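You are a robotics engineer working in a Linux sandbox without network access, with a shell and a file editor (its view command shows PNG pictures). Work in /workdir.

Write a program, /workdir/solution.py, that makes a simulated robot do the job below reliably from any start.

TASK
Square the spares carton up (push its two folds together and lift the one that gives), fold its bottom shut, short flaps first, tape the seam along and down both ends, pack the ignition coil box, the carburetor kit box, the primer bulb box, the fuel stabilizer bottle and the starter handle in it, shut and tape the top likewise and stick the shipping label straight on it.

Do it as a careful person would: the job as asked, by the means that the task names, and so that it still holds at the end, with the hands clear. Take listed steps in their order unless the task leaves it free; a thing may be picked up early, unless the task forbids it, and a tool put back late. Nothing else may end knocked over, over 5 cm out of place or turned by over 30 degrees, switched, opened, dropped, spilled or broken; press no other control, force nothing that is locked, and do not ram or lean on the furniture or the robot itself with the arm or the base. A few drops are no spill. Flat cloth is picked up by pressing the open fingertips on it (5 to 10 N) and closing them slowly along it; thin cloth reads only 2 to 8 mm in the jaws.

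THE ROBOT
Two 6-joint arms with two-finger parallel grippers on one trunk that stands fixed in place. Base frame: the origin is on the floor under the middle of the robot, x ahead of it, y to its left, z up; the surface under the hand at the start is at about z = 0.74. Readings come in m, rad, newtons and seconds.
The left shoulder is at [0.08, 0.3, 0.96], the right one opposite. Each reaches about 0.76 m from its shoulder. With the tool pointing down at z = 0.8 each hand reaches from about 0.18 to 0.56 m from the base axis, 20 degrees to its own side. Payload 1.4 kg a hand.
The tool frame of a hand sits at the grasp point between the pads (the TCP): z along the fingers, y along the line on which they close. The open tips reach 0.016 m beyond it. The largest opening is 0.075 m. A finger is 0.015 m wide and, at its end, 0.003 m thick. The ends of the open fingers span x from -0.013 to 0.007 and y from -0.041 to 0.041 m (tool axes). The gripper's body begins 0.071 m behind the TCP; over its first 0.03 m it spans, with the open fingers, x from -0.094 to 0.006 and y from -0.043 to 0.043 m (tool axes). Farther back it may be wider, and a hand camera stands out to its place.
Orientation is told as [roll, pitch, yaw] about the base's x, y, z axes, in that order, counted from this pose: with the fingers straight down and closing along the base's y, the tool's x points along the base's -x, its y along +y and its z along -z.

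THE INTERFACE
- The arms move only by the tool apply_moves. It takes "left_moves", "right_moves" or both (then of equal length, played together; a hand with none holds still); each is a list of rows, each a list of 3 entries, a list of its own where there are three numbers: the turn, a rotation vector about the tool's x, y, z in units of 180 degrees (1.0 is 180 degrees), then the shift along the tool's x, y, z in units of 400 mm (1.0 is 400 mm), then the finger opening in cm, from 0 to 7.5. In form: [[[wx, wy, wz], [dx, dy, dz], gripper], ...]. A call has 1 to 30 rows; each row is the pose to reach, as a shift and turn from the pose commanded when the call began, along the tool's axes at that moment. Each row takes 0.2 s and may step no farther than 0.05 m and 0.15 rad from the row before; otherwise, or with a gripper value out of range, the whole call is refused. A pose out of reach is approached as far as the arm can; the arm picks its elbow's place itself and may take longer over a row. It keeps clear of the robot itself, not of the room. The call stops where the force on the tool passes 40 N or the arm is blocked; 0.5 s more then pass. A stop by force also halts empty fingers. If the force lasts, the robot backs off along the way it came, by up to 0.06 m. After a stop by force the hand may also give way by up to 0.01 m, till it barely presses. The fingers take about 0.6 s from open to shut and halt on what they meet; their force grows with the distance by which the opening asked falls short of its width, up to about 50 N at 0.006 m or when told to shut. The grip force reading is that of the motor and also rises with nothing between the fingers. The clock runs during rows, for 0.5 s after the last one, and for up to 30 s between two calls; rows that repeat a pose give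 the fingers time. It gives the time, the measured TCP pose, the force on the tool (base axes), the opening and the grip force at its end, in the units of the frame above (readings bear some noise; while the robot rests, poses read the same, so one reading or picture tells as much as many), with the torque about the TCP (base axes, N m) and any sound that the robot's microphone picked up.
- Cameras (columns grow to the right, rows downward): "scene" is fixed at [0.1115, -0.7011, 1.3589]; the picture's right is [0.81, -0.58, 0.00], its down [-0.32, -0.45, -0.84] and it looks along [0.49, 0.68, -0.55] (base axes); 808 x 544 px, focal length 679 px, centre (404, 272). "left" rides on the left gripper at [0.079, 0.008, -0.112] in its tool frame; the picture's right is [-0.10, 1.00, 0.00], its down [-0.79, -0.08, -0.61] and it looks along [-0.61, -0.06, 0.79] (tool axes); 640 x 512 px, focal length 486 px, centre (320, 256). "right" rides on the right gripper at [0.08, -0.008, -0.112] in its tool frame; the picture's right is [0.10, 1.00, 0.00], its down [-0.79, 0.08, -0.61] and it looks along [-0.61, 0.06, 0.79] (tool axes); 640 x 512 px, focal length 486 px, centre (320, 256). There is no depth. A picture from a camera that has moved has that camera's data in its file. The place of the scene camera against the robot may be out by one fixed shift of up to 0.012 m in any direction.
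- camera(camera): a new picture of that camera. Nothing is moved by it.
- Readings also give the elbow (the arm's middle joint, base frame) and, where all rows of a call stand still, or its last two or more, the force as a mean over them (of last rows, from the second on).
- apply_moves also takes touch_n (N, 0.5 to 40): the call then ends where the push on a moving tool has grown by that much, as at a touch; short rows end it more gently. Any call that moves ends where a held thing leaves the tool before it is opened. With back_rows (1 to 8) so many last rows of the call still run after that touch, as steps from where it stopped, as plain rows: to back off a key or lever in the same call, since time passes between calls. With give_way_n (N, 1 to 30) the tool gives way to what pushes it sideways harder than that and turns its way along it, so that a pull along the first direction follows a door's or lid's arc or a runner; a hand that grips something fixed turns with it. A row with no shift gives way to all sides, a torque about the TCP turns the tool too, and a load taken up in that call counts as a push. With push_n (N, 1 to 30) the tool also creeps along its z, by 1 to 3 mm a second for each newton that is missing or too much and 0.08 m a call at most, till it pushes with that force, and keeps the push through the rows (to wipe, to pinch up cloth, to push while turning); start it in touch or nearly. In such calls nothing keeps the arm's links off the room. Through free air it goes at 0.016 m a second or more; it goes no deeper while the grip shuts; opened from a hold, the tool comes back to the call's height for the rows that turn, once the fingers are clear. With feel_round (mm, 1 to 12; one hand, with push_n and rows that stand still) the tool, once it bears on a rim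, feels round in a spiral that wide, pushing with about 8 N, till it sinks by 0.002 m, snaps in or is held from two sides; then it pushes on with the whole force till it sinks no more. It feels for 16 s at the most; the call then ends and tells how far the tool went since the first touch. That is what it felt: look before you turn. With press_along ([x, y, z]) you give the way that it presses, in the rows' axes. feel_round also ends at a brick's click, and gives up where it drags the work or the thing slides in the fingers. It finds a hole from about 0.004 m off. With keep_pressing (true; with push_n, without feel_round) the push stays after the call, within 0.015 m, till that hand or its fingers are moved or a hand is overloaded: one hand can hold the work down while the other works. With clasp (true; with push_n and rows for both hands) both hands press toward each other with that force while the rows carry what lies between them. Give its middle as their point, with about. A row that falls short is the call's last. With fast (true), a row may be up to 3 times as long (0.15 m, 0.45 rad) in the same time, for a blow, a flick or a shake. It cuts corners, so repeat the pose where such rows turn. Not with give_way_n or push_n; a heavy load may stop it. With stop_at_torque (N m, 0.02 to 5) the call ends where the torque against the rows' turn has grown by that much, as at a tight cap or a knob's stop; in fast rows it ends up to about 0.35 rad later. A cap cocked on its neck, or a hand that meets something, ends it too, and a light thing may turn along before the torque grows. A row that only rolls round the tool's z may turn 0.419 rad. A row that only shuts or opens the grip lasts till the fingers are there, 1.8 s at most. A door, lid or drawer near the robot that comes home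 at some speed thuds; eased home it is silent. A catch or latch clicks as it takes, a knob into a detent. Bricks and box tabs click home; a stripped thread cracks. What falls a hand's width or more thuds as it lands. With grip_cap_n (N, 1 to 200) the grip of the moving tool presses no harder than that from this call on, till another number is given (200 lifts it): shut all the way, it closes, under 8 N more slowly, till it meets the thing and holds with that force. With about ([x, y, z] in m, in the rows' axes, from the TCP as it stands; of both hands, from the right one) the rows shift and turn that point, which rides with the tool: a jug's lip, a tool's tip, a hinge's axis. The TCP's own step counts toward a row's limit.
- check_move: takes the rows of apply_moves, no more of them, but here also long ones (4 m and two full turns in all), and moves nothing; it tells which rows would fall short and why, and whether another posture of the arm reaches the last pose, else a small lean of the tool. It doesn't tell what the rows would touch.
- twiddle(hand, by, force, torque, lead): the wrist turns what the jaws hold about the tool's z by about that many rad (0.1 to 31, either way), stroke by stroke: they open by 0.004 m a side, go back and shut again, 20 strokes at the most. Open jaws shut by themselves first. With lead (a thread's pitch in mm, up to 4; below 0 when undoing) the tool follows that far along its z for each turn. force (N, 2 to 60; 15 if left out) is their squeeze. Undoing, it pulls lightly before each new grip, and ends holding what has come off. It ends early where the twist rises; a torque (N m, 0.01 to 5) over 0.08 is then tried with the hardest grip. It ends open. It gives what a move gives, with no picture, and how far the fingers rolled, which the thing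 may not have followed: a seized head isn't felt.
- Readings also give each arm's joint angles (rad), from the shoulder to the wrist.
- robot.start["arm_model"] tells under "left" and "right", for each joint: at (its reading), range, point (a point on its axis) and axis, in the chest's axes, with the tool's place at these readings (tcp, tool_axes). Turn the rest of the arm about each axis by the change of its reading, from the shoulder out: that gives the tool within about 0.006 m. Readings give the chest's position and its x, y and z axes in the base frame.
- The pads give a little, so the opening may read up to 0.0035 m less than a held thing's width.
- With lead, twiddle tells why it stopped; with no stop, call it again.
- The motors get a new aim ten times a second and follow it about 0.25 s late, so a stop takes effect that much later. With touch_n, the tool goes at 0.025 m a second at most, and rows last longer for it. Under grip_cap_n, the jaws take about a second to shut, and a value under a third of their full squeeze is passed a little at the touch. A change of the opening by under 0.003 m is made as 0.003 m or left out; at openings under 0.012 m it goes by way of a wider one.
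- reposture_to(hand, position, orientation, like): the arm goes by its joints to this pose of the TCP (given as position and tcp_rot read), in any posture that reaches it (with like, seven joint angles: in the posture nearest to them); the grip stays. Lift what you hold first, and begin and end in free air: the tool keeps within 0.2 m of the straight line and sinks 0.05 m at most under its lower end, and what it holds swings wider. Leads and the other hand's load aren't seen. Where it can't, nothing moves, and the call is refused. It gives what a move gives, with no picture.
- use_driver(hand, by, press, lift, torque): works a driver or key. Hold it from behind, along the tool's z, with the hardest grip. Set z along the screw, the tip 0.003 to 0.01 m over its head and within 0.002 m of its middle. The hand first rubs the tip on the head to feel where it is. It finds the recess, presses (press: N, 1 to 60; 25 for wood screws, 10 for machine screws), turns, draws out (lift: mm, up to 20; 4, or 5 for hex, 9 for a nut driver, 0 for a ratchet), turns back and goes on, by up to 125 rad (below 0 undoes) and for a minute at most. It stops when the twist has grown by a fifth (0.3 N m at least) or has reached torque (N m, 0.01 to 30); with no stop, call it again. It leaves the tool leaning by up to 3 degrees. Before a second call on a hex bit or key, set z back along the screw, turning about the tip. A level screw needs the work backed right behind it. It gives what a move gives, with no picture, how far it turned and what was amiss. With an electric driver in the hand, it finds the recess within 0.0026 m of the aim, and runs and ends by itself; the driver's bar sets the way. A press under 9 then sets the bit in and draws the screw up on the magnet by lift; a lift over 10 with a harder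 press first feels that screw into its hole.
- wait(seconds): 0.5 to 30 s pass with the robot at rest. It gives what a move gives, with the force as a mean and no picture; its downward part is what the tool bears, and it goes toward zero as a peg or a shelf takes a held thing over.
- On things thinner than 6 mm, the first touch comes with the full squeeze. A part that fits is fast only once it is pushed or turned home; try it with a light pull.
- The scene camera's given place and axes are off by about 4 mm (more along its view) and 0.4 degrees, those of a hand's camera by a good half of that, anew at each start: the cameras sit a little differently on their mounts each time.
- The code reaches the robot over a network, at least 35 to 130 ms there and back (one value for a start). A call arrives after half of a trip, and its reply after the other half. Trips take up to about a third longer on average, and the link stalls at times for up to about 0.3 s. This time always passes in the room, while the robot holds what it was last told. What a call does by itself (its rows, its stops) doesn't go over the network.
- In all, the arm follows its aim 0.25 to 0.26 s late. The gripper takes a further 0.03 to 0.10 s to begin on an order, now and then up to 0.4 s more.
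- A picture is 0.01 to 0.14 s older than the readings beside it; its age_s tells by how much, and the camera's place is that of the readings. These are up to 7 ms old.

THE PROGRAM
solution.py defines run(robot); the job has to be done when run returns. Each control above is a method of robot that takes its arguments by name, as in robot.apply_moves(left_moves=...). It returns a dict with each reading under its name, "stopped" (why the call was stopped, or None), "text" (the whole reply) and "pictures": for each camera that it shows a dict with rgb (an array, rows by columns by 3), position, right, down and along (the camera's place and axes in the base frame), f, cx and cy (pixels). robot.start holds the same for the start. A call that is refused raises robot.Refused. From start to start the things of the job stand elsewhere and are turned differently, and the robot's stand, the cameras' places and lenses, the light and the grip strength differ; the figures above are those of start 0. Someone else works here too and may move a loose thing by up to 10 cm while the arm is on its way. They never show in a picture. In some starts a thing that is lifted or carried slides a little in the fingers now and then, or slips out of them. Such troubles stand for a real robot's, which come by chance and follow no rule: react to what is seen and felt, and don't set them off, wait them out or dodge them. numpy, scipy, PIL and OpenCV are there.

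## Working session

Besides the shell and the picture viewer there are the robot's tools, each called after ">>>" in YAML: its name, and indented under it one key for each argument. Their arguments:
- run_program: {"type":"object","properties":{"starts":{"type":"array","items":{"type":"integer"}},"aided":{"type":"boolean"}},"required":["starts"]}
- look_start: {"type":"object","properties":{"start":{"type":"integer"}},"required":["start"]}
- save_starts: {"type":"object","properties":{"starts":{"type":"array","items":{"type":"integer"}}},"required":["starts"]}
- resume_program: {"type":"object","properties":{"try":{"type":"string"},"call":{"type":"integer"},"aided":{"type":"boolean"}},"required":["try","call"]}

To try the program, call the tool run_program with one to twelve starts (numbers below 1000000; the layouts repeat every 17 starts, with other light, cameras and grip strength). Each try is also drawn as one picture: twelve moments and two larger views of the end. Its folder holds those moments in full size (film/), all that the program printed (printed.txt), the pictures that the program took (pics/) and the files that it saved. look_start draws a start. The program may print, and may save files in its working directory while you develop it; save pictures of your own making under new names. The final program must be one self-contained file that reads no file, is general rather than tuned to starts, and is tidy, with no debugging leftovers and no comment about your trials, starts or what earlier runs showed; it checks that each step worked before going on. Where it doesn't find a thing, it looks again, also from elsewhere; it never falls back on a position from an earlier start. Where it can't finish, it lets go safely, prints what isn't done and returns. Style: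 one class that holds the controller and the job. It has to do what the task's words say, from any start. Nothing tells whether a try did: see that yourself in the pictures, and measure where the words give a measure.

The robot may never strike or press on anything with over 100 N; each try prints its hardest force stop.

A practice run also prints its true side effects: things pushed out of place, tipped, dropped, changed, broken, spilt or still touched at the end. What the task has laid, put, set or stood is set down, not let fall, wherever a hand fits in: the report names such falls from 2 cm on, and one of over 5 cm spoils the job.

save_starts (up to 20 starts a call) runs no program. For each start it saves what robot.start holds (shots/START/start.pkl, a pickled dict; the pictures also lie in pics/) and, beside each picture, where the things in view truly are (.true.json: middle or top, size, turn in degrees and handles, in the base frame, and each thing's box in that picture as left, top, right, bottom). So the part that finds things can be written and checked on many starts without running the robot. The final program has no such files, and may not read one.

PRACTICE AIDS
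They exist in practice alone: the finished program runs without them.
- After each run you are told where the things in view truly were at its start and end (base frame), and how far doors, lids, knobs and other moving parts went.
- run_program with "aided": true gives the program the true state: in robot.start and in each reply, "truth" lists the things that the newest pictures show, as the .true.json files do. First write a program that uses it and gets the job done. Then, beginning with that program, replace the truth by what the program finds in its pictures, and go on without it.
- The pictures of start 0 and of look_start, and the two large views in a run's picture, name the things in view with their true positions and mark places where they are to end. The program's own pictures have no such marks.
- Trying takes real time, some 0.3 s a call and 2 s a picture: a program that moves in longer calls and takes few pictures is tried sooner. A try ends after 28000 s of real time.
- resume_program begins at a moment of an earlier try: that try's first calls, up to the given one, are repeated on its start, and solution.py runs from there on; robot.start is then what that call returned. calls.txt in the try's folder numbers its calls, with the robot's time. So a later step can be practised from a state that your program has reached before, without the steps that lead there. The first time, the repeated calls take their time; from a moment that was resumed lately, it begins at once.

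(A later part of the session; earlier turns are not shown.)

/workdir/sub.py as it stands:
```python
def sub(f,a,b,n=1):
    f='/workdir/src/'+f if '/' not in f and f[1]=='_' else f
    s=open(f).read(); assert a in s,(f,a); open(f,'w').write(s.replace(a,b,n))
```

```bash
cd /workdir && diff -r tmp/src_116 src | head -400
```

```text
diff -r tmp/src_116/b_things.py src/b_things.py
22c22
< ROLL, HANDLE = vec(0.039, 0.008, 0.031), vec(-0.0875, -0.0185, 0.0285)
---
> ROLL, HUB, HANDLE = vec(0.039, 0.008, 0.031), vec(0.018, -0.009, 0.058), vec(-0.0875, -0.0185, 0.0285)
diff -r tmp/src_116/f_arrange.py src/f_arrange.py
4,5c4,5
<     def take(self, h, name, grasp):
<         """Grips a thing from above and lifts it."""
---
>     def grip(self, h, name, grasp):
>         """Grips a thing from above."""
22d21
<         self.homes.setdefault(name, self.things.pop(name))
23a23,26
> 
>     def take(self, h, name, grasp):
>         self.grip(h, name, grasp)
>         self.homes.setdefault(name, self.things.pop(name))
180a184,193
> 
>     def slide(self, name, spot, shift, force):
>         """Presses the right hand's fingertips on a spot of a thing, and draws them along."""
>         spots, around = touching(spot, UP, self.turns), (self.obstacles(name), body_of(name, self.things[name]))
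>         k, _ = self.best("right", [(spots + change, self.turns, *around) for change in (0.04 * UP, ZERO, shift)],
>                          1 + self.turns[:, 2, 2])
>         if k is None:
>             raise RuntimeError(f"the {name} is out of reach")
>         self.travel("right", spots[k] + 0.04 * UP, self.turns[k], 0)
>         self.drag({"right": [(spots[k], self.turns[k]), (spots[k] + shift, self.turns[k])]}, 0.04, force)
diff -r tmp/src_116/h_tape.py src/h_tape.py
18a19,58
>     def gun_moves(self, gun):
>         """Slides (x, y, turn) after which the gun's grasp is free, the best first; none where it is free as the gun lies."""
>         boxes, shares = self.obstacles("tape gun")[1:], np.linspace(0, 1, 5)
>         changes = np.array([ZERO, *product(*[np.linspace(-0.09, 0.09, 7)] * 2, range(-75, 76, 25))])
>         p, R = map(np.array, zip(*[gripping(shifted(gun, change), GUN_GRASP) for change in changes]))
>         ease = np.minimum(*(self.ease("right", p + rise * UP, R, 4.8, boxes) for rise in (0, 0.065)))
>         print("   gun ease", round(ease[0], 2))  #D
>         if ease[0] > 0.1 and self.doubts["tape gun"] < 2:
>             return []
>         ways = [[shifted(gun, share * change) for share in shares] for change in changes]
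>         balls = np.array([[at.origin + GUN_BALLS[:, :3] @ at.axes.T for at in way] for way in ways])
>         gaps = (box_distance(balls, boxes).min(-1) - GUN_BALLS[:, 3]).min(-1)
>         free = (gaps > np.minimum(gaps[:, :1] - 0.003 + 0.04 * shares, 0.02)).all(1) & (self.on_table(balls[:, -1]).min(1) > 0)
>         order = np.argsort(norm(changes / vec(0.1, 0.1, 50)) + 2 * np.maximum(2 - ease, 0))
>         return [changes[k] for k in order if free[k] and ease[k] > 0.1 and changes[k].any()]
> 
>     def free_gun(self, gun, changes):
>         """Slides the gun by one of the changes: held by any free part of its handle, else with a fingertip on its hub."""
>         boxes = self.obstacles("tape gun")[1:]
>         rank, way, tilt, ahead = np.array(list(product(range(len(changes[:12])), (0, 180), (-25, 0, 25), (-0.08, -0.11, -0.135)))).T
>         G, tried = about(UP, way) @ about(Y, -tilt) @ GUN_GRASP[1], np.array(changes)[rank.astype(int)]
>         g, stages = np.outer(ahead, X) + vec(0, HANDLE[1], 0.008) - G @ TIP, []
>         for share, rise in ((0, 0), (0, 0.065), (0.5, 0), (1, 0), (1, 0.065)):
>             p, R = map(np.array, zip(*[gripping(shifted(gun, share * change), grasp) for change, *grasp in zip(tried, g, G)]))
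>             stages.append((p + rise * UP, R, boxes + body_of("tape gun", gun)[1:] * (share == 0)))
>         k, worth = self.best("right", stages, rank / 20 + abs(tilt) / 100 - 3 * ahead, 4.8)
>         print("   freeing", k is not None and (tried[k], way[k], tilt[k], ahead[k]), round(worth, 2), min(changes, key=lambda change: abs(change[2])))  #D
>         if worth > 0:
>             self.grip("right", "tape gun", (g[k], G[k]))
>             way = [gripping(shifted(self.things["tape gun"], share * tried[k]), (g[k], G[k])) for share in (0.25, 0.5, 0.75, 1)]
>             self.move({"right": way}, speed=0.05, hold=1, strict=False)
>             self.things["tape gun"] = self.held_thing("right", (g[k], G[k]))
>             self.nudge("right", grip=4.0, hold=3, strict=False)
>             self.nudge("right", 0.065 * UP)
>         else:
>             change = min(changes, key=lambda change: abs(change[2])) * vec(1, 1, 0)
>             self.slide("tape gun", gun.origin + gun.axes @ HUB, change, 9)
>             self.things["tape gun"] = shifted(gun, change)
>         self.see("tape gun", "right")
> 
20c60,61
<         if self.things["tape gun"].axes[2, 2] < 0:
---
>         gun = self.things["tape gun"]
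>         if gun.axes[2, 2] < 0:
21a63,64
>         if self.failures and (changes := self.gun_moves(gun)):
>             self.free_gun(gun, changes)
diff -r tmp/src_116/i_pack.py src/i_pack.py
46,48c46,50
<         depth, least = (0.022, 14) if name == "label" else (0.014, 28)
<         skew, tilt, flip, slope = np.array(list(product(
<             (0, 45, -45, 60, -60, 75, -75), range(least, 50, 7), (0, 180), (12, 20, 28, 35)))).T
---
>         astray, leaning = name == "label", thing.axes[2, 2] < 0.9
>         depths, least = ([0.022], 14) if leaning else ([0.014] + [0.011, 0.008] * astray, 28)
>         corners = [(0.026 * side, side * skew) for side in (1, -1) for skew in [0] * astray + [45, 60, 75]]
>         aside, skew, depth, tilt, flip, slope = np.array([(*spot, *rest) for spot, *rest in product(
>             [(0, 0), *corners], depths, range(least, 50, 7), (0, 180), (12, 20, 28, 35))]).T
51,53c53,55
<         pinches = [SimpleNamespace(aside=0.026 * np.sign(a), depth=depth, flap=1 if a > 0 else -1, slope=b,
<                                    axes=about(X, -b) @ R, peel=c) for a, b, c, R in zip(skew, slope, peel, flat)]
<         g, back = LABEL_END + np.outer([pinch.aside for pinch in pinches], X) + depth * Y - G @ TIP, -flat[:, :, 2]
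---
>         pinches = [SimpleNamespace(aside=aside[k], depth=depth[k], flap=1 if skew[k] > 0 else -1, slope=slope[k],
>                                    axes=about(X, -slope[k]) @ R, peel=peel[k]) for k, R in enumerate(flat)]
>         g, back = LABEL_END + np.outer(aside, X) + np.outer(depth, Y) - G @ TIP, -flat[:, :, 2]
54a57
>         jut = box_distance(thing.origin + (g + G @ TIP) @ thing.axes.T, [(*boxes[-1][:2], boxes[-1][2] + UP)])[:, 0]
59,60c62,65
<         k, worth = self.best("right", stages, (tilt - least + abs(slope - 28)) / 25 + abs(skew) / 40 + (80 - bearing) / 100, 0)
<         print("   label plan", bearing, k is not None and (skew[k], tilt[k], flip[k], slope[k]), round(worth, 2))  #D
---
>         costs = ((tilt - least + abs(slope - 28)) / 25 + abs(skew) / 40 + (80 - bearing) / 100 + 8 * abs(aside)
>                  + 100 * (depths[0] - depth) + 300 * np.maximum(0.008 - jut, 0) * (not leaning))
>         k, worth = self.best("right", stages, costs, 0)
>         print("   label plan", bearing, k is not None and vec(1e3 * aside[k], 1e3 * depth[k], skew[k], tilt[k], flip[k], slope[k]), round(worth, 2))  #D
64c69,70
<         """Looks whether the label juts from the feeder or has dropped against its front, and tells which of the two to go by."""
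---
>         """Looks whether the label lies in its place on the feeder, has shifted there or has dropped against the front, and
>         tells which of the two to go by."""
69c75
<         guesses = [feeder]
---
>         guesses = [shifted(feeder, (0, 0, twist)) for twist in (0, 20, -20)]
80c86
<         if label.axes[2, 2] > 0.9:
---
>         if apart(label, feeder) < 0.006:
86c92,99
<         """Pinches the label, coming along its plane, and draws it off the feeder."""
---
>         """Pinches the label, coming along its plane, and draws it off the feeder.
> 
>         The lower finger lifts the label's end and stays there while the fingers close, or it would push the label back."""
>         def under(rise, opening):
>             return *gripping(thing, (place + 0.002 * back + rise * UP + opening / 2 * upward, axes)), 100 * opening
> 
>         upward = axes[:, 1] * np.sign(axes[2, 1])
>         wide = 0.027 / upward[2]
89c102
<         self.approach("right", name, (place + (pinch.depth + 0.021) * back, axes), 3.0)
---
>         self.approach("right", name, (place + (pinch.depth + 0.021) * back, axes), 100 * wide)
91c104
<         self.move({"right": [gripping(thing, (place + (pinch.depth + 0.011) * back, axes))]}, speed=0.04)
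---
>         self.move({"right": [gripping(thing, (place + (pinch.depth + 0.011) * back - 0.0025 * UP, axes))]}, speed=0.04)
93c106,108
<         self.move({"right": [gripping(thing, (place, axes))]}, speed=0.04)
---
>         self.move({"right": [under(-0.016, wide)]}, speed=0.04, hold=1)
>         self.trace("under", "right")  #D
>         self.move({"right": [under(0.001, opening) for opening in np.linspace(wide, 0.013, 5)]}, speed=0.02, hold=1, strict=False)
```

```bash
cd /workdir && sed -n 38,208p src/i_pack.py
```

```text
        place = place - back * level(heading(pinch.axes[:, 2]))
        return gripping(self.label_spot(carton, pinch), (place - pinch.axes @ TIP, pinch.axes))

    def plan_label(self, name, bearing):
        """How the right hand pinches the label, by its end or else by a corner, so that it can also lay it on the carton
        when that has this bearing. The fingers meet the label tilted; it then lies in their plane, which slopes as it is laid."""
        thing, feeder, carton = self.things[name], self.things["label feeder"], standing(self.carton, origin=self.across.origin)
        carton = shifted(carton, (0, 0, wrap(bearing - heading(carton.axes[:, 0]), 180)))
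        astray, leaning = name == "label", thing.axes[2, 2] < 0.9
        depths, least = ([0.022], 14) if leaning else ([0.014] + [0.011, 0.008] * astray, 28)
        corners = [(0.026 * side, side * skew) for side in (1, -1) for skew in [0] * astray + [45, 60, 75]]
        aside, skew, depth, tilt, flip, slope = np.array([(*spot, *rest) for spot, *rest in product(
            [(0, 0), *corners], depths, range(least, 50, 7), (0, 180), (12, 20, 28, 35))]).T
        G, flat = (about(UP, skew) @ about(X, -90 - angle) @ about(UP, flip) for angle in (tilt, 0))
        peel = np.where(skew[:, None] == 0, PEEL, CORNER_PEEL)
        pinches = [SimpleNamespace(aside=aside[k], depth=depth[k], flap=1 if skew[k] > 0 else -1, slope=slope[k],
                                   axes=about(X, -slope[k]) @ R, peel=peel[k]) for k, R in enumerate(flat)]
        g, back = LABEL_END + np.outer(aside, X) + np.outer(depth, Y) - G @ TIP, -flat[:, :, 2]
        boxes = self.obstacles("carton", "label feeder", "label", *SPARES) + body_of("label feeder", feeder)[:1]
        jut = box_distance(thing.origin + (g + G @ TIP) @ thing.axes.T, [(*boxes[-1][:2], boxes[-1][2] + UP)])[:, 0]
        stages = [(thing.origin + (g + shift) @ thing.axes.T, thing.axes @ G, boxes + panels(carton))
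                  for shift in (ZERO, 0.04 * back, peel)]
        stages += [(*map(np.array, zip(*[self.label_pose(shifted(carton, (0, 0, twist)), pinch, *stage) for pinch in pinches])),
                    boxes, panels(carton)) for stage, twist in product(LAYING, (-4, 4))]
        costs = ((tilt - least + abs(slope - 28)) / 25 + abs(skew) / 40 + (80 - bearing) / 100 + 8 * abs(aside)
                 + 100 * (depths[0] - depth) + 300 * np.maximum(0.008 - jut, 0) * (not leaning))
        k, worth = self.best("right", stages, costs, 0)
        print("   label plan", bearing, k is not None and vec(1e3 * aside[k], 1e3 * depth[k], skew[k], tilt[k], flip[k], slope[k]), round(worth, 2))  #D
        return SimpleNamespace(worth=worth, place=carton, way=k is not None and (g[k], G[k], back[k], pinches[k]))

    def see_label(self):
        """Looks whether the label lies in its place on the feeder, has shifted there or has dropped against the front, and
        tells which of the two to go by."""
        feeder, pictures = self.things["label feeder"], [self.photo("scene")]
        edge = vec(*feeder.origin[:2], TABLE) + feeder.axes @ FEEDER_EDGE
        for facing in (-feeder.axes[:, 1], UP):
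            pictures += self.view("right", edge, 0.3, facing=facing)
        guesses = [shifted(feeder, (0, 0, twist)) for twist in (0, 20, -20)]
        for lean in range(45, 86, 5):
            axes = feeder.axes @ about(X, lean) @ about(UP, 180)
            foot = edge + axes[:, 1] * FEEDER_EDGE[2] / sin(lean)
            guesses.append(make_thing(foot - axes @ (LABEL_END + LABEL[1] * Y), axes))
        self.things.pop("label", None)
        label, share = max((self.match("label", guess, pictures, spread=(0.015, 0.015, 8, 0.008)) for guess in guesses),
                           key=lambda found: found[1])
        print("   label lies", label.origin + label.axes @ LABEL_BOX[0], label.axes[:, 2], round(share, 2), label.seen)  #D
        if share < 0.5:
            raise RuntimeError("the label is neither on the feeder nor against it")
        if apart(label, feeder) < 0.006:
            return "label feeder"
        self.things["label"] = label
        return "label"

    def take_label(self, name, place, axes, back, pinch):
        """Pinches the label, coming along its plane, and draws it off the feeder.

        The lower finger lifts the label's end and stays there while the fingers close, or it would push the label back."""
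        def under(rise, opening):
            return *gripping(thing, (place + 0.002 * back + rise * UP + opening / 2 * upward, axes)), 100 * opening

        upward = axes[:, 1] * np.sign(axes[2, 1])
        wide = 0.027 / upward[2]
        self.nudge("right", grip=0, hold=6, grip_cap_n=200)
        self.empty_grip = self.reading["right_grasp_force"]
        self.approach("right", name, (place + (pinch.depth + 0.021) * back, axes), 100 * wide)
        thing = self.things[name]
        self.move({"right": [gripping(thing, (place + (pinch.depth + 0.011) * back - 0.0025 * UP, axes))]}, speed=0.04)
        self.settle("right")
        self.move({"right": [under(-0.016, wide)]}, speed=0.04, hold=1)
        self.trace("under", "right")  #D
        self.move({"right": [under(0.001, opening) for opening in np.linspace(wide, 0.013, 5)]}, speed=0.02, hold=1, strict=False)
        self.trace("at label", "right")  #D
        self.nudge("right", grip=0, hold=5, strict=False, grip_cap_n=200)
        print("   label grip", self.reading["right_width"], self.reading["right_grasp_force"], self.empty_grip)  #D
        self.trace("pinched", "right")  #D
        self.hold("right", "label")
        self.pinch = altered(pinch, home=self.aim("right"))
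        self.things.pop("label", None)
        self.nudge("right", thing.axes @ pinch.peel, speed=0.05, strict=False)
        self.trace("peeled", "right")  #D
        sheet = np.array(list(product((-0.025, 0.025), (0.04, 0.07, 0.1), [0]))) - pinch.aside * X
        self.hand["right"].held = np.c_[sheet @ about(X, pinch.slope + DROOP) @ pinch.axes + TIP, np.full(6, 0.015)]

    def see_pinch(self):
        """Looks from the left hand how far the label has turned between the fingers, so that it is laid straight all the same."""
        pinch, (p, R), sloped = self.pinch, self.pose("right"), about(X, -self.pinch.slope)

        def sheet(change):
            axes = R @ pinch.axes.T @ sloped @ about(UP, change[2]) @ about(X, -DROOP - change[3]) @ about(Y, change[4])
            place = vec(change[0] - pinch.aside, change[1] + LABEL[1] / 2 - pinch.depth, 0)
            return p + R @ TIP + axes @ place, axes, LABEL_BOX[2]

        middle, axes, _ = sheet(np.zeros(5))
        pictures, spread = self.view("left", middle, 0.28, facing=axes[:, 2], held=False), vec(0.006, 0.006, 20, 5, 6)
        fits = [fit(lambda trial: [([sheet(trial)], "white")], vec(0, 0, twist, 0, 0), spread, pictures, FAR, FURNITURE)
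                for twist in (0, 18, -18)]
        change, share, seen = max(fits, key=lambda found: found[1])
        skew = np.mean(wrap(heading(sheet(change)[1]) - heading(axes))[:2])
        t = self.seen.get("shipping label"); print("   pinch seen", f"#{self.n}", change, round(share, 2), seen, round(skew, 1), t and (t["yaw"], t["tilt"], (t["centre"] - sheet(change)[0]).round(3)))  #D
        for part in (1, 0.75, 0.5, 0.25) if share > 0.5 and seen > 30 and abs(skew) > 2.5 else ():
            turned = altered(pinch, axes=sloped @ about(UP, -part * skew) @ sloped.T @ pinch.axes)
            if all(self.solve("right", *self.label_pose(self.carton, turned, *stage))[1][0] > 0.02 for stage in LAYING):
                self.pinch = turned
                return

    def lay_label(self):
        """Lands the label's free end, lowers it taut, and lets go while the left hand holds it down."""
        def pose(*stage):
            return self.label_pose(self.carton, self.pinch, *stage)

        spot, boxes, steep = self.label_spot(self.carton, self.pinch), self.obstacles("carton"), self.pinch.slope + DROOP
        (across, along, _), spots = spot.axes.T, touching(spot.origin, UP, self.turns)
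        self.travel("right", *pose(steep, 0.03))
        self.see_pinch()
        low = arm_balls(self.arm["right"], self.solve("right", *pose(5))[0], hand_balls(-1, 0))
        k, _ = self.best("left", [(spots + x * along + z * UP, self.turns, boxes, panels(self.carton), other)
                                  for x, z, other in ((0.035, 0, low), (0.035, 0.03, low), (-0.05, 0, None))],
                         1 + self.turns[:, :, 2] @ unit(UP + 0.5 * along))
        if k is None:
            raise RuntimeError("the left hand can't press the label on")
        self.move({"right": [pose(steep, 0.03)]}, speed=0.06)
        self.check_carton()
        self.settle("right")
        self.trace("over spot", "right", "left")  #D
        self.move({"right": [pose(angle) for angle in np.linspace(steep, 5, 6)]}, speed=0.04)
        self.hold("right")
        self.travel("left", spots[k] + 0.035 * along + 0.03 * UP, self.turns[k], 0)
        self.move({"left": [(spots[k] + 0.035 * along,), (None, None, None, -6 * UP)]}, speed=0.05)
        self.nudge("right", grip=1.0, hold=2)
        self.move({"right": [pose(5, 0, 0.04), pose(5, 0.04, 0.04)]}, speed=0.04)
        self.park("right")
        way = [(None, None, None, ZERO), (self.aim("left")[0] + 0.008 * UP,)]
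        for i, x in enumerate(np.linspace(0.047, -0.047, 6)):
            for y in (0.025, 0, -0.025)[::1 - 2 * (i % 2)]:
                p = spots[k] + x * along + y * across
                way += [(p + gap * UP, None, None, -push * UP) for gap, push in (
                    (0.008, 0), (0, 2.4), (0, 4.8), (0, 4.8), (0, 2.4), (0.008, 0))]
        self.move({"left": way}, speed=0.14)
        self.nudge("left", 0.04 * UP)
        self.trace("labelled", "left")  #D

    def return_label(self):
        """Lowers a label that couldn't be laid to where it was taken, and lets go."""
        p, R = self.pinch.home
        self.travel("right", p + 0.08 * UP, R)
        self.move({"right": [(p,)]}, speed=0.05, strict=False)
        self.hold("right")
        self.nudge("right", grip=3.0, hold=3)
        self.back_off("right")

    def label(self):
        if not self.hand["right"].load:
            name = self.see_label() if self.failures else "label feeder"
            plan = self.good_enough((self.plan_label(name, bearing) for bearing in range(80, 19, -10)), 0.7)
            if not plan.way:
                raise RuntimeError("the label is out of reach")
            self.stand(TOP, plan.place)
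            self.park("left")
            self.take_label(name, *plan.way)
        self.lay_label()

    def check_label(self):
        """Looks whether the label lies straight on the top."""
        self.see_carton()
        guess = self.label_spot(self.carton, self.pinch)
        pictures = [picture for h in HANDS for picture in self.view(h, guess.origin, 0.3, facing=UP)]
        change, share, _ = fit(lambda trial: [(moved([(ZERO, *LABEL_BOX[1:])], **vars(shifted(guess, trial))), "white")],
                               ZERO, POSE_SPREAD, pictures, FAR, FURNITURE)
        print("   label seen", change, round(share, 2), _, self.T.get("shipping label", {}).get("yaw"))  #D
        if share < 0.5 or abs(change[2]) > 8:
            raise RuntimeError("the label doesn't lie straight on the carton")
```

```bash
cd /workdir && cat src/j_run.py && cat p16.sh && cat mk.py
```

```text
    # ------------------------------------------------------------ the whole job

    def open_top(self):
        self.stand(TOP, self.across)
        self.splay(TOP, SHORT, -80)

    def let_go(self):
        """Takes the hands off what they touch, and sets down what they hold where it came from."""
        self.move({h: [(*self.pose(h), None, ZERO)] for h in HANDS}, speed=0.05, strict=False)
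        for h in HANDS:
            self.back_off(h)
        for h, hand in self.hand.items():
            if hand.load in WARES:
                self.put(h, self.homes[hand.load])

    def recover(self):
        """Lets go, and looks at the carton and for what has fallen. What fell over the carton and isn't beside it lies in it."""
        self.let_go()
        if self.across:
            self.see_carton()
        if self.astray:
            name, h = self.astray
            try:
                self.see(name, h)
            except RuntimeError:
                if name in SPARES and not self.packed(name):
                    raise
            if name in SPARES:
                self.homes.pop(name, None)
            self.astray = None

    def attempt(self, step, *args):
        """Does a step; after a failure it lets go, looks and tries again. Tells whether the step was done."""
        for self.failures in range(7):
            try:
                if self.failures:
                    self.recover()
                step(*args)
                return True
            except Exception as trouble:
                print("Trouble:", trouble)
                self.note()  #D
        return False

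    def begin(self):
        self.survey()
        self.choose_places()

    def steps(self):
        def shut(end, name):
            return [(f"folding the {name}'s short flaps", self.shut_short, end),
                    (f"folding the {name}'s long flaps", self.shut_long, end), (f"taping the {name}", self.tape, end)]

        return [("finding the things", self.begin), ("squaring the carton up", self.square_up), *shut(BOTTOM, "bottom"),
                ("standing the carton upright", self.open_top), *[(f"packing the {name}", self.pack, name) for name in SPARES],
                *shut(TOP, "top"), ("labelling the carton", self.label), ("making sure of the label", self.check_label)]

    def work(self, steps):
        while steps and self.attempt(*steps[0][1:]):
            self.mark(steps[0][0])  #D
            steps = steps[1:]
        if steps:
            self.attempt(self.return_label if self.hand["right"].load == "label" else self.let_go)
        undone = [step[0] for step in steps] + ["putting the tape gun back"] * (not self.attempt(self.return_gun))
        if undone:
            print("Not done:", ", ".join(undone))
        for h in HANDS:
            self.attempt(self.park, h)
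#!/bin/bash
a=(); b=(); i=0; for s in "$@"; do if ((i++ % 2)); then b+=($s); else a+=($s); fi; done
(python3 p16.py ${a[@]} > tmp/o1.txt 2>&1 &  python3 p16.py ${b[@]} > tmp/o2.txt 2>&1; wait); cat tmp/o1.txt tmp/o2.txt | sed 's/#1000000//g;s/  */ /g' | cut -c1-${W:-260}
import glob,re,py_compile
s=''.join(open(f).read() for f in sorted(glob.glob('/workdir/src/[a-y]_*.py')))
s=''.join(l for l in s.splitlines(True) if not l.rstrip().endswith('#D'))
s=s.rstrip()+"""


def run(robot):
    packer = Packer(robot)
    packer.work(packer.steps())
"""
assert '#D' not in s
open('/workdir/solution.py','w').write(s); py_compile.compile('/workdir/solution.py',doraise=True)
print(len(s.splitlines()),'lines; long:',[i+1 for i,l in enumerate(s.splitlines()) if len(l)>140])
```

```bash
cd /workdir && python3 - <<'E'
from sub import sub
sub('src/i_pack.py',"np.maximum(0.008 - jut, 0)","np.maximum(0.006 - jut, 0)")
E
./b2.sh e32.py; time ./p16.sh 4 15 | tail -40; python3 mk.py; python3 lint.py 130
```

```text
4 t 917.7 cpu 50
15 t 1091.9 cpu 48
2520 lines; long: []
2093 132 rank, way, tilt, ahead = np.array(list(product(range(len(changes[:12])
real	0m51.084s
user	1m31.408s
sys	0m1.409s
```

```bash
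cd /workdir && python3 - <<'E'
from sub import sub
sub('src/h_tape.py',"""        rank, way, tilt, ahead = np.array(list(product(range(len(changes[:12])), (0, 180), (-25, 0, 25), (-0.08, -0.11, -0.135)))).T
""","""        rank, way, tilt, ahead = np.array(list(product(
            range(len(changes[:12])), (0, 180), (-25, 0, 25), (-0.08, -0.11, -0.135)))).T
""")
E
python3 mk.py; python3 lint.py 130; cp solution.py tmp/final_120.py; rm -rf tmp/src_120; cp -r src tmp/src_120; grep -n "#D\|truth\|self.trace\|self.T\b" solution.py | head
```

```text
2521 lines; long: []
```

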